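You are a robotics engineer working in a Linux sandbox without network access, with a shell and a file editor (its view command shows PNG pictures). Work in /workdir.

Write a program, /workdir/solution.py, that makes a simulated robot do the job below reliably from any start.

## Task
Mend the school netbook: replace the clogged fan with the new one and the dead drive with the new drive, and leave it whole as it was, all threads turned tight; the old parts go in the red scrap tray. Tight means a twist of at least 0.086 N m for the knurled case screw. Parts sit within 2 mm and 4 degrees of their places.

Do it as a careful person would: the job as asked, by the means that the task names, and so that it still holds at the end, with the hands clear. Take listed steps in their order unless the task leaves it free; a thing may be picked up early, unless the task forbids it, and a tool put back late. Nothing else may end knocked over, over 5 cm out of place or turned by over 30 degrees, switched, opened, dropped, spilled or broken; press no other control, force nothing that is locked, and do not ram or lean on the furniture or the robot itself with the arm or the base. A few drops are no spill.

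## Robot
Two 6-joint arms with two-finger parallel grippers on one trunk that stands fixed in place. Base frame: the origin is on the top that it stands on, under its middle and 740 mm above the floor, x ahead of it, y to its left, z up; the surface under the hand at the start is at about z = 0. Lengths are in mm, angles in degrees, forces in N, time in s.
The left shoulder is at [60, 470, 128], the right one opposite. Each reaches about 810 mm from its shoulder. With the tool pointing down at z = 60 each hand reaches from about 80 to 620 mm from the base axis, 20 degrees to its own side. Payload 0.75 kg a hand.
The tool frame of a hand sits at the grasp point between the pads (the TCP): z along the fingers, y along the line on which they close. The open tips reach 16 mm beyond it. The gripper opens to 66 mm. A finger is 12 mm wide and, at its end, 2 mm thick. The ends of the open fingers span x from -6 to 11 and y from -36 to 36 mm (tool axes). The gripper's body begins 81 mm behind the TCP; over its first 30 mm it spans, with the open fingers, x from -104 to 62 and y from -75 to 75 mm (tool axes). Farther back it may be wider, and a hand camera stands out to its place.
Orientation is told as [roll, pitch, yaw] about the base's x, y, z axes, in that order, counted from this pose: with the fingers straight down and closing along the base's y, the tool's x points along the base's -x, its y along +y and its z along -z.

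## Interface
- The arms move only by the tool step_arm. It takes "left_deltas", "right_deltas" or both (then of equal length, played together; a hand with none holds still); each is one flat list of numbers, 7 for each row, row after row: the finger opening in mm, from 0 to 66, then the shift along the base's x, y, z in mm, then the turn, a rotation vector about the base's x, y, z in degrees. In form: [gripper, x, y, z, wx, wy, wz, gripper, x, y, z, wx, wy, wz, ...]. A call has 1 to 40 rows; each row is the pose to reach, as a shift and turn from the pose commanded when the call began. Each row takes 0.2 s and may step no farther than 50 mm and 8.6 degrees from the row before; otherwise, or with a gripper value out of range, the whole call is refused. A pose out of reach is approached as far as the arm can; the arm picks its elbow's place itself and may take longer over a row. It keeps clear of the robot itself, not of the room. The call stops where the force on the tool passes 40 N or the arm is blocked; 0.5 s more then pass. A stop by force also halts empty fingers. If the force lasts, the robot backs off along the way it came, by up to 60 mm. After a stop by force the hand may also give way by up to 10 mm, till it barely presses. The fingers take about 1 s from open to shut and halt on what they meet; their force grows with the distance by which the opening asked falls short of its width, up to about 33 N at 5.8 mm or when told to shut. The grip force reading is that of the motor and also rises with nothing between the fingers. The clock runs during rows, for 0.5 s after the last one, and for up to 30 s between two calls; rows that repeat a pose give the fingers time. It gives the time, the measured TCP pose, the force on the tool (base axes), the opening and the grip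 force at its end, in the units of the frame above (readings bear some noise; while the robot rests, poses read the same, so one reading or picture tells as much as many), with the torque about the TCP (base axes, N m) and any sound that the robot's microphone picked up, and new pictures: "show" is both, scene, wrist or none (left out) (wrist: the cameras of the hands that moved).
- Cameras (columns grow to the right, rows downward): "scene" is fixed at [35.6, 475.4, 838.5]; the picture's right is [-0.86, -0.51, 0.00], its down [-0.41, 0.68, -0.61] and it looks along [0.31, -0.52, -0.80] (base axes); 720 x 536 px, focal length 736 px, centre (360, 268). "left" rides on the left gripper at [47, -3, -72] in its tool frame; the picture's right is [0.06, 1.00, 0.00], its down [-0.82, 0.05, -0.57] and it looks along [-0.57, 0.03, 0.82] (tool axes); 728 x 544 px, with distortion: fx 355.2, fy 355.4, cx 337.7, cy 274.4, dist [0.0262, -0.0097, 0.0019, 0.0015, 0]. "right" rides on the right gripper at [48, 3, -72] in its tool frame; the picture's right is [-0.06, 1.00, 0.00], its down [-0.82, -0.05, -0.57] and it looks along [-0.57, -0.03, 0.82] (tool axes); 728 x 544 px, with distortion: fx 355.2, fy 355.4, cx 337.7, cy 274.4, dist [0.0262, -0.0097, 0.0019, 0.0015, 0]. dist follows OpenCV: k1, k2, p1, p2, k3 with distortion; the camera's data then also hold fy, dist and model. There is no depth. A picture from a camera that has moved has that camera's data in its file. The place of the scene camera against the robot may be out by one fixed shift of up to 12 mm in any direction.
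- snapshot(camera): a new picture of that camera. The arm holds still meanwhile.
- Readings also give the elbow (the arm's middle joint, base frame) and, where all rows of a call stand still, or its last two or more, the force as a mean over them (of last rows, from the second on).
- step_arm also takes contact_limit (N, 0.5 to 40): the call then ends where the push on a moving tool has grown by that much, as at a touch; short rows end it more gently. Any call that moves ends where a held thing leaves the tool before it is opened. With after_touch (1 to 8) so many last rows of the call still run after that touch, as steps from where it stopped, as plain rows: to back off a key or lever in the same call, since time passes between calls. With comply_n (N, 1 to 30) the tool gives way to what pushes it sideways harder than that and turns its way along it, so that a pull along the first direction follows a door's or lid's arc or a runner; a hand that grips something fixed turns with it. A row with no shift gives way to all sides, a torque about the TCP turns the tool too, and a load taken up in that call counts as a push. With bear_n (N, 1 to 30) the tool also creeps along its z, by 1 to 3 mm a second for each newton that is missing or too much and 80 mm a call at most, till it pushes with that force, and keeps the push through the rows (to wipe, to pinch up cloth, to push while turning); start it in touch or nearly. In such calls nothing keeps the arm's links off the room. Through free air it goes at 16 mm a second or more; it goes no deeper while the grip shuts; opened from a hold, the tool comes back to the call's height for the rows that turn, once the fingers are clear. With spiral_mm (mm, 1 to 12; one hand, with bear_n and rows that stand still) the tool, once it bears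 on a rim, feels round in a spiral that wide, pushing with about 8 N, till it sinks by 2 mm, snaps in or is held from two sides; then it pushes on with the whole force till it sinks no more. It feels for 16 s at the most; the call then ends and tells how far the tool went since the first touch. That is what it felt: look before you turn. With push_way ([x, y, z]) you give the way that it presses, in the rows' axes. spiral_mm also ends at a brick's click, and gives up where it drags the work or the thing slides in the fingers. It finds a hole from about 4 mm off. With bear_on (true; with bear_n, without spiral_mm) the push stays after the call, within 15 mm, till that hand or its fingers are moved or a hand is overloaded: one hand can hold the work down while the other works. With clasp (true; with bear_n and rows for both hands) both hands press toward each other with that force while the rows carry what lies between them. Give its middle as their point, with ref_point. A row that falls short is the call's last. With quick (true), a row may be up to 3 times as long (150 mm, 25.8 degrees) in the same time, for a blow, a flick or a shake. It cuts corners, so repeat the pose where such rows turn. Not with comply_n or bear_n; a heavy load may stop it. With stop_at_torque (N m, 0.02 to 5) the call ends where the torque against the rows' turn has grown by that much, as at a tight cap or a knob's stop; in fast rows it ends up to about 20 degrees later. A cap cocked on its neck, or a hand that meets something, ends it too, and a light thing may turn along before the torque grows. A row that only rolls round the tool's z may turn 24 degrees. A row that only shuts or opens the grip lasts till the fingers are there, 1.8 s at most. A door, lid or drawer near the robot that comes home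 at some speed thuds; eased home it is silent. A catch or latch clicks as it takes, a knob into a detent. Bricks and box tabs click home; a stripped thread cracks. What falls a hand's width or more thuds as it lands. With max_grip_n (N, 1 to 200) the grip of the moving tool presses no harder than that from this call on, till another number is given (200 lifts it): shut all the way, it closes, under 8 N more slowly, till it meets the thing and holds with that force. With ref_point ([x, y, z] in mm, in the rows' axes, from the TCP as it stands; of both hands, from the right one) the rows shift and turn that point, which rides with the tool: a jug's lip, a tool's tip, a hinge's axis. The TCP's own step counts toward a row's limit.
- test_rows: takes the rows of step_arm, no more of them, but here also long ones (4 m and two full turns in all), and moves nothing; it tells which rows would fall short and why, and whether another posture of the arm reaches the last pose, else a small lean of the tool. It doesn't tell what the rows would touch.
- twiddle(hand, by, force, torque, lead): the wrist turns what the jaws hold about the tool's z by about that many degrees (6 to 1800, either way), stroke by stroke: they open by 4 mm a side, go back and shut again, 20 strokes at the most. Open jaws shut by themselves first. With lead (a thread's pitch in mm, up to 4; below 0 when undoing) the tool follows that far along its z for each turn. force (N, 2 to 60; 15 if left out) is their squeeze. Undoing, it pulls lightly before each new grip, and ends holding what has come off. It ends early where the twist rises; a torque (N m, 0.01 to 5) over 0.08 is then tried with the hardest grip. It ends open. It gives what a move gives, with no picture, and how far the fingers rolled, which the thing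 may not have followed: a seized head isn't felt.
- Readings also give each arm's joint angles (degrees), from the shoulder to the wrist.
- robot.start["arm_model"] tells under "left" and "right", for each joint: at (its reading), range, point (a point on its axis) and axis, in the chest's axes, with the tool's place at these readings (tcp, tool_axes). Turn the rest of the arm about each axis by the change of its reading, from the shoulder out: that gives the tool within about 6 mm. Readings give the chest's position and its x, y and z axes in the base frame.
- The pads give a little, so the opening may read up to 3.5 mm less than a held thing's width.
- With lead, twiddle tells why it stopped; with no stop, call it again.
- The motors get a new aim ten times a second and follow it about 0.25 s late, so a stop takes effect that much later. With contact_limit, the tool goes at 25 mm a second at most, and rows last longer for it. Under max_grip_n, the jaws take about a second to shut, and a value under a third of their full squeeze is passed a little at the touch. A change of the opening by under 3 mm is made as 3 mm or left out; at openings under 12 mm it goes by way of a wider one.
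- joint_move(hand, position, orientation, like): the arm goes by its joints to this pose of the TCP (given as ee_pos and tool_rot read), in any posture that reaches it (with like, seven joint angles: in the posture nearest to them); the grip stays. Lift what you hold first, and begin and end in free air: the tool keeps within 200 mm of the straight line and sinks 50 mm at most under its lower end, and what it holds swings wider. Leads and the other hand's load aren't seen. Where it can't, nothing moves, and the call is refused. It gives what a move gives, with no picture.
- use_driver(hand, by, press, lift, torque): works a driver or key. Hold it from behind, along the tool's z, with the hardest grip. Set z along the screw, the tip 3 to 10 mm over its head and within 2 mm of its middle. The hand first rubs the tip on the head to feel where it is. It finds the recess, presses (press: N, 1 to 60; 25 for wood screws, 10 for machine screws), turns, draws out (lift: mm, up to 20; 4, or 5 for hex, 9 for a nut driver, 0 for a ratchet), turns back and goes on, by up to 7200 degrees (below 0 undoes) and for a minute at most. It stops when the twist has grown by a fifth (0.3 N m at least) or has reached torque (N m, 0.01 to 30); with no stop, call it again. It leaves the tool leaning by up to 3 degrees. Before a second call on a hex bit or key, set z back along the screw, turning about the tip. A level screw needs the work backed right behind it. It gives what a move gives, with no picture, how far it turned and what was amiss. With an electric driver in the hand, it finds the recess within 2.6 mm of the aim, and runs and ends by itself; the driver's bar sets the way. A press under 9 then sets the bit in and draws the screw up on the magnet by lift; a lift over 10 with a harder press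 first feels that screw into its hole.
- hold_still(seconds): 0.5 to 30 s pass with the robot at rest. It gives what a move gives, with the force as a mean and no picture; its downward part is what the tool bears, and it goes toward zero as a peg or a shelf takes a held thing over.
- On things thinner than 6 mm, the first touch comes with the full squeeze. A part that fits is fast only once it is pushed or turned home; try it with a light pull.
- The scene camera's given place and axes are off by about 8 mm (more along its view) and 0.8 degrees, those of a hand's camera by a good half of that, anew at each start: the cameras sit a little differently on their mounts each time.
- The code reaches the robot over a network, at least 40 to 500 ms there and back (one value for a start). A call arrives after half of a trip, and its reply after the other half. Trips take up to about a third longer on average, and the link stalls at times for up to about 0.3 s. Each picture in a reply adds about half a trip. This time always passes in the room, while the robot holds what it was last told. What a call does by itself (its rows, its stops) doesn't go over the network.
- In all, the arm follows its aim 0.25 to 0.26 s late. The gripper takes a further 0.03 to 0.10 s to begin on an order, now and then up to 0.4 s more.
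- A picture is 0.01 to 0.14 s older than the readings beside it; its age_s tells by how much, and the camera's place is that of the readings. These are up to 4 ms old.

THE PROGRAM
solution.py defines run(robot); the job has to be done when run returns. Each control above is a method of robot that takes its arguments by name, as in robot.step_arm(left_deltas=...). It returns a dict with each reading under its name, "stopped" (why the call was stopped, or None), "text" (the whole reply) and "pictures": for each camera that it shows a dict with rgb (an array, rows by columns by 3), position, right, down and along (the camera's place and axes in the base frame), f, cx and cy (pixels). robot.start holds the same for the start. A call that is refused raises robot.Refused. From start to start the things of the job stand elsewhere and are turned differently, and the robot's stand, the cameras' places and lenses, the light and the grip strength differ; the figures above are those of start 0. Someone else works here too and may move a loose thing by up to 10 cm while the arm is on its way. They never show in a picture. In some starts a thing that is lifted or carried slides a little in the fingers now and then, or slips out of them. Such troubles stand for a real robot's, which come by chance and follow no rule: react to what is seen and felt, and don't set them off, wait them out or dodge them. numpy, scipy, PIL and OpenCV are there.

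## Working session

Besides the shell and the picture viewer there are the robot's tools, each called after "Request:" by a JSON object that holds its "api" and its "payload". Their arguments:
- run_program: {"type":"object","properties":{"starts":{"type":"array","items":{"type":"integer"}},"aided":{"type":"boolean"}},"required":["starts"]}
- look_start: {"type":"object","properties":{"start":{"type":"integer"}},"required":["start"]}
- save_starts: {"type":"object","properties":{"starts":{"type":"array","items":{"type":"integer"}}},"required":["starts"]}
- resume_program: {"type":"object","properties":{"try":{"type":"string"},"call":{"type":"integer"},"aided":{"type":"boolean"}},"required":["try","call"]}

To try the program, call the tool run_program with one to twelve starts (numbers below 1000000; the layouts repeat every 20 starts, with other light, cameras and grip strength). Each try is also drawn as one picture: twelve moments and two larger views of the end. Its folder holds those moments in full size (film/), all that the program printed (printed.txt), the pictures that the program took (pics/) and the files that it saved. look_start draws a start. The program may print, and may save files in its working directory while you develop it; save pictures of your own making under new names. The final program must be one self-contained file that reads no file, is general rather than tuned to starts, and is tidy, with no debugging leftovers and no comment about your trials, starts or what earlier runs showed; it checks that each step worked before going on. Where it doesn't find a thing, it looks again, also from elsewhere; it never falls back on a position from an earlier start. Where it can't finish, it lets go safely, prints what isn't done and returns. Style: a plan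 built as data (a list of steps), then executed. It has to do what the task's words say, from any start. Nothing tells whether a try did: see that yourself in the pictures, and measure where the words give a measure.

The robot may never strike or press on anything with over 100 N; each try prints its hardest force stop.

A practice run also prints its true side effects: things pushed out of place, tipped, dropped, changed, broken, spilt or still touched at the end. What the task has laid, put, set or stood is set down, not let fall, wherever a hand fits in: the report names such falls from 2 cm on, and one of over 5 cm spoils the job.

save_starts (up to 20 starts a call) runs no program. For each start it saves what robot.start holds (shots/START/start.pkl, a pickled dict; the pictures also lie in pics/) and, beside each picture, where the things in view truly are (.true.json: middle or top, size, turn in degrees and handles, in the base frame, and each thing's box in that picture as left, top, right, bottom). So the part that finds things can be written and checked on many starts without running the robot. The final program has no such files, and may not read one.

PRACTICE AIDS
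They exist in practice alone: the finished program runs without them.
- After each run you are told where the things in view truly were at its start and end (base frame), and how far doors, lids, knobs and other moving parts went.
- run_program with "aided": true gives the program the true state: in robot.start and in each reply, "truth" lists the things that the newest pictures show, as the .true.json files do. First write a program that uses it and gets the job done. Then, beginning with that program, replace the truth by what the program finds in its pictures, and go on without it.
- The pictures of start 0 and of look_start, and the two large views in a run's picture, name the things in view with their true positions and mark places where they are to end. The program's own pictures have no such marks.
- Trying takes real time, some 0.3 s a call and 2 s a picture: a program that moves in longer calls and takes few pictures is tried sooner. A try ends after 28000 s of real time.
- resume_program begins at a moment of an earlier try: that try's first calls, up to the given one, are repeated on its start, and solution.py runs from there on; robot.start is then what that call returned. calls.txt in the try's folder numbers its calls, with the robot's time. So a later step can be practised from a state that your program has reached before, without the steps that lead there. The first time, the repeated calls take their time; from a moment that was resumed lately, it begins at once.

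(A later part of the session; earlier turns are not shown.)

Request:
{"api": "run_program", "payload": {"starts": [0,1,2,3,4,5], "aided": true}}

```text
start 0: the program ran to its end; ended at 703 s after 397 calls; force stops 0; side effects: nbk fan old is still touched; picture: runs/023_start0/film.png
truly, at the start (base frame, mm): new fan middle [410.0, -195.0, 25.0], turned -90.0 degrees; new drive middle [410.0, -300.0, 24.0], turned -90.0 degrees; service cover middle [322.0, 5.0, 54.0], turned -90.0 degrees; knurled case screw middle [277.0, 108.0, 52.0], turned -90.0 degrees; knurled case screw middle [277.0, -98.0, 52.0], turned -90.0 degrees; long-life battery middle [407.0, 5.0, 47.0], turned -90.0 degrees; clogged fan middle [320.0, 55.0, 41.0], turned -90.0 degrees; scrap tray top [390.0, 265.0, 16.0], turned -90.0 degrees; school netbook middle [345.0, 5.0, 33.0], turned -90.0 degrees; blue work board middle [340.0, 5.0, 11.0], turned -90.0 degrees; red scrap tray middle [390.0, 265.0, 23.0], turned -90.0 degrees; netbook leaflet middle [604.0, 41.0, 133.0], turned -90.0 degrees
truly, at the end (base frame, mm): new fan middle [410.0, -195.0, 25.0], turned -90.0 degrees; new drive middle [410.0, -300.0, 24.0], turned -90.0 degrees; service cover middle [277.0, -259.0, 19.0], turned -90.0 degrees; knurled case screw middle [255.0, 194.0, 24.0], turned -72.0 degrees; long-life battery middle [118.0, -171.0, 15.0], turned -70.0 degrees; clogged fan middle [387.0, 250.0, 133.0], turned 179.0 degrees; dead drive middle [319.0, -33.0, 40.0], turned -90.0 degrees; red scrap tray middle [390.0, 265.0, 23.0], turned -90.0 degrees; school netbook middle [344.0, 6.0, 33.0], turned -90.0 degrees; blue work board middle [340.0, 5.0, 11.0], turned -90.0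 degrees; netbook leaflet middle [604.0, 41.0, 133.0], turned -90.0 degrees
scrap the clogged fan: the tray has been moved
scrap the clogged fan: the tray has been moved
scrap the clogged fan: the tray has been moved
scrap the clogged fan: the tray has been moved
scrap the clogged fan: the tray has been moved
scrap the clogged fan: the tray has been moved
Not done: scrap the clogged fan; fit the new fan; clear the right hand; scrap the dead drive; fit the new drive; put the cover on; clear the right hand; start the right screw; start the left screw; tighten the left screw; clear the left hand; tighten the right screw; put the battery in; clear the right hand

start 1: the program ran to its end; ended at 826 s after 408 calls; force stops 0; side effects: nbk fan old was dropped, not set down; picture: runs/023_start1/film.png
truly, at the start (base frame, mm): new fan middle [360.0, -195.0, 25.0], turned -90.0 degrees; new drive middle [360.0, -300.0, 24.0], turned -90.0 degrees; service cover middle [272.0, 5.0, 54.0], turned -90.0 degrees; knurled case screw middle [227.0, 108.0, 52.0], turned -90.0 degrees; knurled case screw middle [227.0, -98.0, 52.0], turned -90.0 degrees; long-life battery middle [357.0, 5.0, 47.0], turned -90.0 degrees; clogged fan middle [270.0, 55.0, 41.0], turned -90.0 degrees; scrap tray top [340.0, 265.0, 16.0], turned -90.0 degrees; red scrap tray middle [340.0, 265.0, 23.0], turned -90.0 degrees; school netbook middle [295.0, 5.0, 33.0], turned -90.0 degrees; blue work board middle [290.0, 5.0, 11.0], turned -90.0 degrees; netbook leaflet middle [562.0, -1.0, 133.0], turned -91.0 degrees
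truly, at the end (base frame, mm): new fan middle [360.0, -195.0, 25.0], turned -90.0 degrees; new drive middle [360.0, -300.0, 24.0], turned -90.0 degrees; service cover middle [227.0, -259.0, 19.0], turned -90.0 degrees; knurled case screw middle [205.0, 250.0, 24.0], turned -69.0 degrees; knurled case screw middle [205.0, 195.0, 24.0], turned -65.0 degrees; long-life battery middle [67.0, -167.0, 15.0], turned -70.0 degrees; clogged fan middle [241.0, 230.0, 17.0], turned -13.0 degrees; dead drive middle [270.0, -32.0, 40.0], turned -90.0 degrees; scrap tray top [340.0, 265.0, 16.0], turned -90.0 degrees; red scrap tray middle [340.0, 265.0, 23.0], turned -90.0 degrees; school netbook middle [295.0, 6.0, 33.0], turned -90.0 degrees; blue work board middle [290.0, 5.0, 11.0], turned -90.0 degrees; netbook leaflet middle [562.0, -1.0, 133.0], turned -91.0 degrees
scrap the clogged fan: the tray has been moved
scrap the clogged fan: the tray has been moved
scrap the clogged fan: the clogged fan slipped out of the left hand
scrap the clogged fan: the clogged fan isn't found
scrap the clogged fan: the clogged fan isn't found
scrap the clogged fan: the clogged fan isn't found
Not done: scrap the clogged fan; fit the new fan; clear the right hand; scrap the dead drive; fit the new drive; put the cover on; clear the right hand; start the right screw; start the left screw; tighten the left screw; clear the left hand; tighten the right screw; put the battery in; clear the right hand

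start 2: the program ran to its end; ended at 843 s after 390 calls; force stops 0; side effects: nbk fan old is still touched; picture: runs/023_start2/film.png
truly, at the start (base frame, mm): new fan middle [410.0, -245.0, 25.0], turned -90.0 degrees; new drive middle [410.0, -350.0, 24.0], turned -90.0 degrees; service cover middle [322.0, -45.0, 54.0], turned -90.0 degrees; knurled case screw middle [277.0, 58.0, 52.0], turned -90.0 degrees; knurled case screw middle [277.0, -148.0, 52.0], turned -90.0 degrees; long-life battery middle [407.0, -45.0, 47.0], turned -90.0 degrees; clogged fan middle [320.0, 5.0, 41.0], turned -90.0 degrees; scrap tray top [390.0, 215.0, 16.0], turned -90.0 degrees; school netbook middle [345.0, -45.0, 33.0], turned -90.0 degrees; red scrap tray middle [390.0, 215.0, 23.0], turned -90.0 degrees; blue work board middle [340.0, -45.0, 11.0], turned -90.0 degrees; netbook leaflet middle [612.0, -9.0, 133.0], turned -89.0 degrees
truly, at the end (base frame, mm): new fan middle [410.0, -245.0, 25.0], turned -90.0 degrees; new drive middle [410.0, -350.0, 24.0], turned -90.0 degrees; service cover middle [276.0, -312.0, 19.0], turned -90.0 degrees; knurled case screw middle [254.0, 201.0, 24.0], turned -63.0 degrees; knurled case screw middle [255.0, 144.0, 24.0], turned -74.0 degrees; long-life battery middle [117.0, -171.0, 15.0], turned -70.0 degrees; clogged fan middle [390.0, 126.0, 133.0], turned -90.0 degrees; dead drive middle [319.0, -82.0, 40.0], turned -90.0 degrees; red scrap tray middle [390.0, 215.0, 23.0], turned -90.0 degrees; school netbook middle [344.0, -44.0, 33.0], turned -90.0 degrees; blue work board middle [340.0, -45.0, 11.0], turned -90.0 degrees; netbook leaflet middle [612.0, -9.0, 133.0], turned -89.0 degrees
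scrap the clogged fan: the tray has been moved
scrap the clogged fan: the tray has been moved
scrap the clogged fan: the tray has been moved
scrap the clogged fan: the tray has been moved
scrap the clogged fan: the tray has been moved
scrap the clogged fan: the tray has been moved
Not done: scrap the clogged fan; fit the new fan; clear the right hand; scrap the dead drive; fit the new drive; put the cover on; clear the right hand; start the right screw; start the left screw; tighten the left screw; clear the left hand; tighten the right screw; put the battery in; clear the right hand

start 3: the program ran to its end; ended at 749 s after 375 calls; force stops 0; side effects: nbk fan old is still touched; picture: runs/023_start3/film.png
truly, at the start (base frame, mm): new fan middle [410.0, -245.0, 25.0], turned -90.0 degrees; new drive middle [410.0, -350.0, 24.0], turned -90.0 degrees; service cover middle [321.0, -45.0, 54.0], turned -90.0 degrees; knurled case screw middle [277.0, 58.0, 52.0], turned -90.0 degrees; knurled case screw middle [277.0, -148.0, 52.0], turned -90.0 degrees; long-life battery middle [407.0, -45.0, 47.0], turned -90.0 degrees; clogged fan middle [320.0, 5.0, 41.0], turned -90.0 degrees; scrap tray top [390.0, 215.0, 16.0], turned -90.0 degrees; red scrap tray middle [390.0, 215.0, 23.0], turned -90.0 degrees; school netbook middle [345.0, -45.0, 33.0], turned -90.0 degrees; blue work board middle [340.0, -45.0, 11.0], turned -90.0 degrees; netbook leaflet middle [610.0, -70.0, 133.0], turned -90.0 degrees
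truly, at the end (base frame, mm): new fan middle [410.0, -245.0, 25.0], turned -90.0 degrees; new drive middle [410.0, -350.0, 24.0], turned -90.0 degrees; service cover middle [277.0, -310.0, 19.0], turned -90.0 degrees; knurled case screw middle [255.0, 201.0, 24.0], turned -64.0 degrees; knurled case screw middle [255.0, 145.0, 24.0], turned -71.0 degrees; long-life battery middle [117.0, -167.0, 15.0], turned -70.0 degrees; clogged fan middle [385.0, 202.0, 125.0], turned -90.0 degrees; dead drive middle [319.0, -83.0, 40.0], turned -90.0 degrees; scrap tray top [390.0, 215.0, 16.0], turned -90.0 degrees; red scrap tray middle [390.0, 215.0, 23.0], turned -90.0 degrees; school netbook middle [344.0, -45.0, 33.0], turned -90.0 degrees; blue work board middle [340.0, -45.0, 11.0], turned -90.0 degrees; netbook leaflet middle [610.0, -70.0, 133.0], turned -90.0 degrees
scrap the clogged fan: the tray isn't found
scrap the clogged fan: the tray has been moved
scrap the clogged fan: the tray has been moved
scrap the clogged fan: the tray has been moved
scrap the clogged fan: the tray has been moved
scrap the clogged fan: the tray has been moved
Not done: scrap the clogged fan; fit the new fan; clear the right hand; scrap the dead drive; fit the new drive; put the cover on; clear the right hand; start the right screw; start the left screw; tighten the left screw; clear the left hand; tighten the right screw; put the battery in; clear the right hand

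start 4: the program ran to its end; ended at 812 s after 389 calls; force stops 0; side effects: nbk fan old is still touched; picture: runs/023_start4/film.png
truly, at the start (base frame, mm): new fan middle [410.0, -245.0, 25.0], turned -90.0 degrees; new drive middle [410.0, -350.0, 24.0], turned -90.0 degrees; service cover middle [321.0, -45.0, 54.0], turned -90.0 degrees; knurled case screw middle [277.0, 58.0, 52.0], turned -90.0 degrees; knurled case screw middle [277.0, -148.0, 52.0], turned -90.0 degrees; long-life battery middle [407.0, -45.0, 47.0], turned -90.0 degrees; clogged fan middle [320.0, 5.0, 41.0], turned -90.0 degrees; scrap tray top [390.0, 215.0, 16.0], turned -90.0 degrees; school netbook middle [345.0, -45.0, 33.0], turned -90.0 degrees; blue work board middle [340.0, -45.0, 11.0], turned -90.0 degrees; red scrap tray middle [390.0, 215.0, 23.0], turned -90.0 degrees; netbook leaflet middle [610.0, -46.0, 133.0], turned -92.0 degrees
truly, at the end (base frame, mm): new fan middle [410.0, -245.0, 25.0], turned -90.0 degrees; new drive middle [410.0, -350.0, 24.0], turned -90.0 degrees; service cover middle [278.0, -310.0, 19.0], turned -90.0 degrees; knurled case screw middle [254.0, 201.0, 24.0], turned -70.0 degrees; knurled case screw middle [255.0, 144.0, 24.0], turned -59.0 degrees; long-life battery middle [118.0, -169.0, 15.0], turned -71.0 degrees; clogged fan middle [394.0, 214.0, 132.0], turned 180.0 degrees; dead drive middle [321.0, -82.0, 40.0], turned -90.0 degrees; scrap tray top [390.0, 215.0, 16.0], turned -90.0 degrees; red scrap tray middle [390.0, 215.0, 23.0], turned -90.0 degrees; school netbook middle [345.0, -44.0, 33.0], turned -90.0 degrees; blue work board middle [340.0, -45.0, 11.0], turned -90.0 degrees; netbook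 leaflet middle [610.0, -46.0, 133.0], turned -92.0 degrees
take the battery out: the battery slipped out of the right hand
stand the right screw in a holder: the right screw doesn't come out
scrap the clogged fan: the tray has been moved
scrap the clogged fan: the tray has been moved
scrap the clogged fan: the tray has been moved
scrap the clogged fan: the tray has been moved
scrap the clogged fan: the tray has been moved
scrap the clogged fan: the tray has been moved
Not done: scrap the clogged fan; fit the new fan; clear the right hand; scrap the dead drive; fit the new drive; put the cover on; clear the right hand; start the right screw; start the left screw; tighten the left screw; clear the left hand; tighten the right screw; put the battery in; clear the right hand

start 5: the program ran to its end; ended at 745 s after 395 calls; force stops 0; side effects: nbk fan old is still touched; picture: runs/023_start5/film.png
truly, at the start (base frame, mm): new fan middle [410.0, -245.0, 25.0], turned -90.0 degrees; new drive middle [410.0, -350.0, 24.0], turned -90.0 degrees; service cover middle [321.0, -45.0, 54.0], turned -90.0 degrees; knurled case screw middle [277.0, 58.0, 52.0], turned -90.0 degrees; knurled case screw middle [277.0, -148.0, 52.0], turned -90.0 degrees; long-life battery middle [407.0, -45.0, 47.0], turned -90.0 degrees; clogged fan middle [320.0, 5.0, 41.0], turned -90.0 degrees; scrap tray top [390.0, 215.0, 16.0], turned -90.0 degrees; school netbook middle [345.0, -45.0, 33.0], turned -90.0 degrees; blue work board middle [340.0, -45.0, 11.0], turned -90.0 degrees; red scrap tray middle [390.0, 215.0, 23.0], turned -90.0 degrees; netbook leaflet middle [610.0, -42.0, 133.0], turned -88.0 degrees
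truly, at the end (base frame, mm): new fan middle [410.0, -245.0, 25.0], turned -90.0 degrees; new drive middle [410.0, -350.0, 24.0], turned -90.0 degrees; service cover middle [277.0, -310.0, 19.0], turned -90.0 degrees; knurled case screw middle [256.0, 201.0, 24.0], turned -69.0 degrees; knurled case screw middle [255.0, 144.0, 24.0], turned -68.0 degrees; long-life battery middle [117.0, -172.0, 15.0], turned -70.0 degrees; clogged fan middle [391.0, 195.0, 129.0], turned -89.0 degrees; dead drive middle [320.0, -82.0, 40.0], turned -90.0 degrees; scrap tray top [390.0, 215.0, 16.0], turned -90.0 degrees; red scrap tray middle [390.0, 215.0, 23.0], turned -90.0 degrees; school netbook middle [345.0, -44.0, 33.0], turned -90.0 degrees; blue work board middle [340.0, -45.0, 11.0], turned -90.0 degrees; netbook leaflet middle [610.0, -42.0, 133.0], turned -88.0 degrees
scrap the clogged fan: the tray has been moved
scrap the clogged fan: the tray has been moved
scrap the clogged fan: the tray has been moved
scrap the clogged fan: the tray has been moved
scrap the clogged fan: the tray has been moved
scrap the clogged fan: the tray has been moved
Not done: scrap the clogged fan; fit the new fan; clear the right hand; scrap the dead drive; fit the new drive; put the cover on; clear the right hand; start the right screw; start the left screw; tighten the left screw; clear the left hand; tighten the right screw; put the battery in; clear the right hand
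```

```bash
cd /workdir && wc -l src/*.py dev/h.py && cat mk.sh && ls runs | tail -20
```

```text
   82 src/10_geom.py
  243 src/20_vision.py
   50 src/30_model.py
  343 src/40_arm.py
  123 src/50_things.py
  117 src/60_bench.py
  347 src/70_handling.py
   71 src/80_plan.py
   99 dev/h.py
 1475 total
#!/bin/bash
cd /workdir; cat src/*.py dev/h.py $1 > solution.py; python3 -c "import ast;ast.parse(open('solution.py').read())"
011_start1
012_start1
012_start3
013_start3
014_start3
015_start3
016_start3
017_start3
018_start3
019_start3
020_start3
021_start3
022_start0
022_start3
023_start0
023_start1
023_start2
023_start3
023_start4
023_start5
```

```bash
cd /workdir && cat src/10_geom.py src/20_vision.py src/30_model.py
```

```text
import itertools
from collections import namedtuple

import cv2
import numpy as np
from scipy.ndimage import gaussian_filter1d, maximum_filter1d
from scipy.spatial.transform import Rotation

# ---------------------------------------------------------------- geometry
# Poses are 4x4 matrices in mm. A twist is [shift in mm, rotation vector in degrees].

DOWN = np.diag([-1.0, 1.0, -1.0])


def turn(vector):
    return Rotation.from_rotvec(np.radians(np.asarray(vector, float))).as_matrix()


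def turn_vector(matrix):
    return np.degrees(Rotation.from_matrix(matrix).as_rotvec())


def pose(position=(0, 0, 0), matrix=None):
    result = np.eye(4)
    result[:3, 3] = position
    if matrix is not None:
        result[:3, :3] = matrix
    return result


def flat(x, y, z=0.0, yaw=0.0):
    return pose((x, y, z), turn((0, 0, yaw)))


def inv(a):
    return pose(-a[:3, :3].T @ a[:3, 3], a[:3, :3].T)


def moved(a, points):
    return np.asarray(points, float) @ a[:3, :3].T + a[:3, 3]


def from_twist(twist):
    return pose(twist[:3], turn(twist[3:]))


def to_twist(a):
    return np.r_[a[:3, 3], turn_vector(a[:3, :3])]


def heading(a):
    return np.degrees(np.arctan2(a[1, 0], a[0, 0]))


def tilt(a):
    return np.degrees(np.arccos(np.clip(a[2, 2], -1, 1)))


def wrap(angle, period=360.0):
    return (angle + period / 2) % period - period / 2


def skew(v):
    return np.array([[0, -v[2], v[1]], [v[2], 0, -v[0]], [-v[1], v[0], 0.0]])


def adjoint(a):
    """Carries a twist from the frame a into the frame in which a is given."""
    result = np.zeros((6, 6))
    result[:3, :3] = result[3:, 3:] = a[:3, :3]
    result[:3, 3:] = skew(a[:3, 3]) @ a[:3, :3] * np.pi / 180
    return result


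def spread(shift, angle, frame=None):
    """Covariance of a twist with these standard deviations in the given frame."""
    cov = np.diag(np.r_[np.broadcast_to(shift, 3), np.broadcast_to(angle, 3)].astype(float) ** 2)
    return cov if frame is None else carried(cov, frame)


def carried(cov, frame):
    return adjoint(frame) @ cov @ adjoint(frame).T


# ---------------------------------------------------------------- fitting outlines to pictures
# An outline is an array with a row for each sample: point, tangent, kind, slack in mm.
# Seen from above, what the kind names lies on the left of the tangent.

LIGHT, DARK, BLUE, RED, GREEN, GROOVE, STRIPE, ANY = range(8)


def line(a, b, kind, slack=0.1, step=3.0):
    a, b = np.array(a, float), np.array(b, float)
    length = np.linalg.norm(b - a)
    count = max(1, int(length / step))
    rows = np.empty((count, 8))
    rows[:, :3] = a + np.outer((np.arange(count) + 0.5) / count, b - a)
    rows[:, 3:] = [*(b - a) / length, kind, slack]
    return rows


def box(x0, x1, y0, y1, z, kind, slack=0.1, step=3.0, corner=1.0, sides="nrfl"):
    """A level rectangle with the kind inside; its sides are near, right, far and left."""
    ends = {"n": ((x0, y1 - corner), (x0, y0 + corner)), "r": ((x0 + corner, y0), (x1 - corner, y0)),
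            "f": ((x1, y0 + corner), (x1, y1 - corner)), "l": ((x1 - corner, y1), (x0 + corner, y1))}
    return np.vstack([line((*ends[s][0], z), (*ends[s][1], z), kind, slack, step) for s in sides])


def ring(x, y, z, radius, kind, slack=0.1, count=20):
    angle = np.arange(count) * 2 * np.pi / count
    c, s, one = np.cos(angle), np.sin(angle), np.ones(count)
    return np.c_[x + radius * c, y + radius * s, z * one, -s, c, 0 * one, kind * one, slack * one]


def placed(a, outline):
    return np.c_[moved(a, outline[:, :3]), outline[:, 3:6] @ a[:3, :3].T, outline[:, 6:]]


class View:
    """One picture, with its lens and a mask of what hides the work."""

    def __init__(self, picture):
        self.rgb = np.asarray(picture["rgb"])[..., :3]
        self.focal = np.array([picture["f"], picture.get("fy", picture["f"])], float)
        self.centre = np.array([picture["cx"], picture["cy"]], float) - 0.5
        self.dist = np.array(picture.get("dist", np.zeros(5)), float)
        self.told = pose(picture["position"], Rotation.from_matrix(
            np.c_[picture["right"], picture["down"], picture["along"]]).as_matrix())
        self.smooth = cv2.GaussianBlur(self.rgb.astype(np.float32), (0, 0), 0.6)
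        self.hidden = np.zeros(self.rgb.shape[:2], np.uint8)

    def project(self, points):
        xy = points[..., :2] / np.maximum(points[..., 2:], 1.0)
        xy = np.clip(xy, -1.8, 1.8)
        x, y = xy[..., 0], xy[..., 1]
        k1, k2, p1, p2, k3 = self.dist
        r2 = x * x + y * y
        radial = 1 + r2 * (k1 + r2 * (k2 + r2 * k3))
        bent = np.stack([x * radial + 2 * p1 * x * y + p2 * (r2 + 2 * x * x),
                         y * radial + p1 * (r2 + 2 * y * y) + 2 * p2 * x * y], -1)
        return bent * self.focal + self.centre

    def rays(self, pixels):
        matrix = np.array([[self.focal[0], 0, self.centre[0]], [0, self.focal[1], self.centre[1]], [0, 0, 1]])
        xy = cv2.undistortPoints(np.asarray(pixels, float).reshape(-1, 1, 2), matrix, self.dist)[:, 0]
        return np.c_[xy, np.ones(len(xy))]

    def sample(self, pixels, image=None):
        pixels = pixels.astype(np.float32)
        return cv2.remap(self.smooth if image is None else image, pixels[..., 0], pixels[..., 1],
                         cv2.INTER_LINEAR, borderMode=cv2.BORDER_REPLICATE)

    def clear(self, pixels):
        rows, cols = self.hidden.shape
        u, v = np.rint(pixels[..., 0]).astype(int), np.rint(pixels[..., 1]).astype(int)
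        inside = (u > 1) & (u < cols - 2) & (v > 1) & (v < rows - 2)
        return inside & (self.hidden[np.clip(v, 0, rows - 1), np.clip(u, 0, cols - 1)] == 0)

    def silhouette(self, points, margin):
        """Mask of a convex body, given by points in the camera's frame."""
        mask = np.zeros_like(self.hidden)
        i, j = np.triu_indices(len(points), 1)
        share = np.linspace(0, 1, 12)[:, None, None]
        cloud = (points[i] * share + points[j] * (1 - share)).reshape(-1, 3)
        cloud = cloud[cloud[:, 2] > 5]
        if len(cloud) > 2:
            hull = cv2.convexHull(np.rint(self.project(cloud)).astype(np.int32))
            cv2.fillConvexPoly(mask, hull, 1)
            cv2.polylines(mask, [hull], True, 1, max(1, 2 * margin))
        return mask

    def plan(self, camera, xs, ys, z):
        """The level plane at height z, resampled on a grid; and where it is seen."""
        grid = np.stack(np.meshgrid(xs, ys, [z], indexing="ij"), -1)[:, :, 0]
        local = moved(inv(camera), grid)
        pixels = self.project(local)
        return self.sample(pixels), self.clear(pixels) & (local[..., 2] > 10)


def across(view, outline, at):
    """Where the samples show, their left-hand normals, and how these pixels move with a twist."""
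    points = outline[:, :3]
    local = moved(at, points)
    pixels = view.project(local)
    slope = np.stack([(view.project(local + 0.05 * axis) - pixels) / 0.05 for axis in at[:3, :3].T], -1)
    tangent = np.einsum("nij,nj->ni", slope, outline[:, 3:6])
    tangent /= np.linalg.norm(tangent, axis=1, keepdims=True) + 1e-9
    normal = np.c_[tangent[:, 1], -tangent[:, 0]]
    shift = np.einsum("ni,nij->nj", normal, slope)
    usable = (local[:, 2] > 15) & (np.abs(local[:, :2]).max(1) < 1.3 * local[:, 2]) & view.clear(pixels)
    return pixels, normal, np.c_[shift, np.cross(points, shift) * np.pi / 180], usable


def responses(view, kinds, pixels, normal, reach):
    """How much each spot along each normal looks like the sample's kind of edge, and its weight in linear light."""
    pad = 5
    offsets = np.arange(-reach - pad, reach + pad + 1)
    spots = pixels[:, None] + offsets[None, :, None] * normal[:, None]
    along = np.c_[normal[:, 1], -normal[:, 0]][:, None]
    rgb = sum(view.sample(spots + k * along) for k in (-2, -1, 0, 1, 2)) / 5
    grey = rgb.mean(-1)
    level = gaussian_filter1d(grey, 2.5, axis=1) + 25
    red, green, blue = rgb.transpose(2, 0, 1)
    channel = np.select([kinds[:, None] == k for k in (DARK, BLUE, RED, GREEN)],
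                        [-grey, blue - red, 0.7 * (red - green), 1.5 * (green - red)], grey)
    result = gaussian_filter1d(channel, 0.8, axis=1, order=1) / level
    bend = gaussian_filter1d(grey, 1.1, axis=1, order=2) / level
    slope = gaussian_filter1d(grey, 1.1, axis=1, order=1) / level
    result[kinds == GROOVE] = (2 * bend - 0.7 * np.abs(slope))[kinds == GROOVE]
    result[kinds == STRIPE] = (-4 * bend - 1.4 * np.abs(slope))[kinds == STRIPE]
    result[kinds == ANY] = np.abs(result[kinds == ANY])
    clear = maximum_filter1d((~view.clear(spots)).astype(np.uint8), 5, axis=1) == 0
    level *= (gaussian_filter1d(grey, 0.8, axis=1) / 100 + 0.1) ** np.where(kinds <= DARK, 0.55, 0)[:, None]
    return np.where(clear, result, 0)[:, pad:-pad], clear[:, pad:-pad], level[:, pad:-pad]


def search(view, outline, at, cov, rng):
    """The twist, within the given spread, that lays the outline on the most edges."""
    pixels, normal, jacobian, usable = across(view, outline, at)
    usable = np.flatnonzero(usable)
    if len(usable) < 6:
        return np.zeros(6)
    usable = usable[np.linspace(0, len(usable) - 1, min(len(usable), 260)).astype(int)]
    root = np.linalg.cholesky(cov + 1e-9 * np.eye(6))
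    moves = jacobian[usable] @ root
    width = np.median(np.linalg.norm(moves, axis=1))
    reach = int(np.clip(3.5 * width + 4, 6, 110))
    strength, clear, _ = responses(view, outline[usable, 6], pixels[usable], normal[usable], reach)
    peaks = np.where(strength >= maximum_filter1d(strength, 3, axis=1), np.clip(strength / 0.06, 0, 1), 0)
    offsets = np.arange(-reach, reach + 1)
    distance2 = (offsets[:, None] - offsets[None]) ** 2.0
    index = np.arange(len(usable))
    guesses, blur = rng.standard_normal((2500, 6)) * 1.1, max(width / 3, 1.2)
    guesses[0] = 0
    scale = np.linalg.inv(np.eye(6) + moves.T @ moves / len(usable) / blur ** 2)
    while True:
        field = (peaks[:, None, :] * np.exp(-distance2 / (2 * blur ** 2)).astype(np.float32)).max(-1)
        field = np.where(clear, field, 0.3)
        landed = np.clip(np.rint(guesses @ moves.T).astype(int) + reach, 0, 2 * reach)
        score = field[index, landed].mean(1) - 0.004 * (guesses ** 2).sum(1)
        best = guesses[np.argsort(-score)[:40]]
        if blur <= 1.2:
            return root @ best[0]
        blur = max(blur * 0.7, 1.19)
        scale = np.linalg.inv(4 * np.eye(6) + 6 * moves.T @ moves / len(usable) / blur ** 2)
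        guesses = np.vstack([best, np.repeat(best, 40, 0)
                             + rng.standard_normal((1600, 6)) @ np.linalg.cholesky(scale).T])


def matches(view, outline, at, reach):
    """Offsets of the nearest fitting edges, their Jacobians and deviations; and how many could show."""
    pixels, normal, jacobian, usable = across(view, outline, at)
    index = np.flatnonzero(usable)
    if not len(index):
        return index, np.zeros(0), np.zeros((0, 6)), np.zeros(0), 0
    strength, clear, level = responses(view, outline[index, 6], pixels[index], normal[index], reach + 1)
    before, here, after = strength[:, :-2], strength[:, 1:-1], strength[:, 2:]
    offsets = np.arange(-reach, reach + 1)
    peak = (here >= before) & (here > after) & (here > 0.018) & clear[:, :-2] & clear[:, 2:]
    best = np.argmax(peak * np.sqrt(np.abs(here)) * np.exp(-0.5 * (offsets / (0.6 * reach)) ** 2), axis=1)
    rows = np.arange(len(index))
    a, b, c = (np.log(np.maximum(strength * level, 0.05))[rows, best + k] for k in range(3))
    found = peak[rows, best]
    offset = offsets[best] + np.clip(0.5 * (a - c) / np.minimum(a - 2 * b + c, -1e-9), -1.2, 1.2)
    per_mm = np.linalg.norm(jacobian[index, :3], axis=1)
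    deviation = np.sqrt(0.25 ** 2 + (0.012 / np.maximum(here[rows, best], 0.01)) ** 2 + (outline[index, 7] * per_mm) ** 2)
    return index[found], offset[found], jacobian[index[found]], deviation[found], int(clear[:, reach + 1].sum())


class Fit:
    """An outline laid on a picture: its pose in the camera's frame, and how well it is known."""

    def __init__(self, view, outline, guess, cov, coarse=True):
        rng = np.random.default_rng(0)
        self.at = guess
        if coarse:
            for share in (1.0, 0.09):
                self.at = self.at @ from_twist(search(view, outline, self.at, cov * share, rng))
        prior = np.linalg.inv(cov + 1e-9 * np.eye(6))
        for reach in (6, 4, 3, 3):
            index, offset, jacobian, deviation, self.shown = matches(view, outline, self.at, reach)
            step, away = np.zeros(6), to_twist(inv(guess) @ self.at)
            for soften in (reach / 2, reach / 3, 1, 1):
                misfit = (offset - jacobian @ step) / deviation
                weight = 1 / (1 + (misfit / (1.5 * soften)) ** 2) ** 2 / deviation ** 2 / 5
                self.information = jacobian.T @ (weight[:, None] * jacobian)
                step = np.linalg.solve(self.information + prior, jacobian.T @ (weight * offset) - prior @ away)
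            self.at = self.at @ from_twist(step)
        self.agreeing = index[np.abs(offset - jacobian @ step) < 2.5 * deviation]
        self.share = len(self.agreeing) / max(self.shown, 1)
        self.cov = np.linalg.inv(self.information + prior)


def candidates(view, camera, outline, centre, radius, yaws, count=4, cell=1.5):
    """The level poses around a centre at which the outline meets the most edges, best first."""
    outline = outline[~np.isin(outline[:, 6], (GROOVE, STRIPE))]
    outline = outline[np.linspace(0, len(outline) - 1, min(len(outline), 140)).astype(int)]
    border = int(np.linalg.norm(outline[:, :2], axis=1).max() / cell) + 2
    half = int(radius / cell)
    steps = np.arange(-half - border, half + border + 1) * cell
    rgb, seen = view.plan(camera, centre[0] + steps, centre[1] + steps, centre[2] + np.median(outline[:, 2]))
    seen = cv2.erode(seen.astype(np.uint8), np.ones((5, 5), np.uint8))
    red, green, blue = cv2.GaussianBlur(rgb, (0, 0), 1.2).transpose(2, 0, 1)
    grey = (red + green + blue) / 3
    slopes = {}
    for kind, channel in ((LIGHT, grey), (DARK, -grey), (ANY, grey), (BLUE, blue - red), (RED, red - green)):
        slope = np.array(np.gradient(channel)) / (grey + 25)
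        slopes[kind] = slope * seen / (np.hypot(*slope) + 0.03)
    size, found = 2 * half + 1, []
    for yaw in yaws:
        score = np.zeros((size, size), np.float32)
        for x, y, _, tx, ty, _, kind, _ in placed(flat(0, 0, 0, yaw), outline):
            i, j = border + round(x / cell), border + round(y / cell)
            along_x, along_y = slopes[int(kind)][:, i:i + size, j:j + size]
            response = tx * along_y - ty * along_x
            score += np.abs(response) if kind == ANY else response
        for _ in range(2):
            i, j = np.unravel_index(np.argmax(score), score.shape)
            found.append((score[i, j], centre[0] + (i - half) * cell, centre[1] + (j - half) * cell, yaw))
            score[max(i - 8, 0):i + 9, max(j - 8, 0):j + 9] = -np.inf
    best = []
    for _, x, y, yaw in sorted(found, reverse=True):
        if len(best) < count and all(np.hypot(x - a, y - b) > 10 or abs(wrap(yaw - c)) > 20 for a, b, c in best):
            best.append((x, y, yaw))
    return [flat(x, y, centre[2], yaw) for x, y, yaw in best]


# ---------------------------------------------------------------- the gripper as its camera sees it

TIP = 15.2


def finger_edges(width, side):
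    """Near edge, tip and far edge of one finger's silhouette, as functions of the tool's z."""
    def near(z):
        return np.array([9.26 + 0.208 * (11 - z), side * (width / 2 + 3.79 + 0.43 * (11 - z)), z])

    def far(z):
        return np.array([-2.8 - 0.362 * (11 - z), side * (width / 2 + 0.31 + 0.1 * (11 - z)), z])

    def tip(x):
        return np.array([x, side * (width / 2 - 0.07), TIP])
    return near, tip, far


def finger_outline(width):
    rows = []
    for side in (-1, 1):
        near, tip, far = finger_edges(width, side)
        for a, b, step in ((near(-17), near(10), 1.5), (tip(7), tip(0), 0.5), (far(10), far(-40), 2.0)):
            rows.append(line(a, b, DARK, 0.02, step) if side > 0 else line(b, a, DARK, 0.02, step))
    return np.vstack(rows)


def finger_mask(view, tool, width):
    mask = np.zeros_like(view.hidden)
    for side in (-1, 1):
        near, tip, far = finger_edges(width, side)
        out = np.array([0, side * 90.0, 0])
        corners = np.array([near(-31) + out, near(-31), near(TIP), tip(8.4), tip(-1.3), far(-75), far(-75) + out])
        rim = np.vstack([np.linspace(a, b, 12) for a, b in zip(corners, np.roll(corners, -1, 0))])
        polygon = np.rint(view.project(moved(tool, rim))).astype(np.int32)
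        cv2.fillPoly(mask, [polygon], 1)
        cv2.polylines(mask, [polygon], True, 1, 5)
    return mask


def behind(eye, points, frame, bounds):
    """Which points a box, given by its bounds in a frame, hides from the eye."""
    eye, points = moved(inv(frame), eye), moved(inv(frame), points)
    way = points - eye
    way = np.where(np.abs(way) < 1e-6, 1e-6, way)
    hits = (np.reshape(bounds, (3, 2)).T[:, None] - eye) / way
    enter, leave = hits.min(0).max(1), hits.max(0).min(1)
    return (enter < leave) & (leave > 0) & (enter < 1 - 0.3 / np.linalg.norm(way, axis=1))
```

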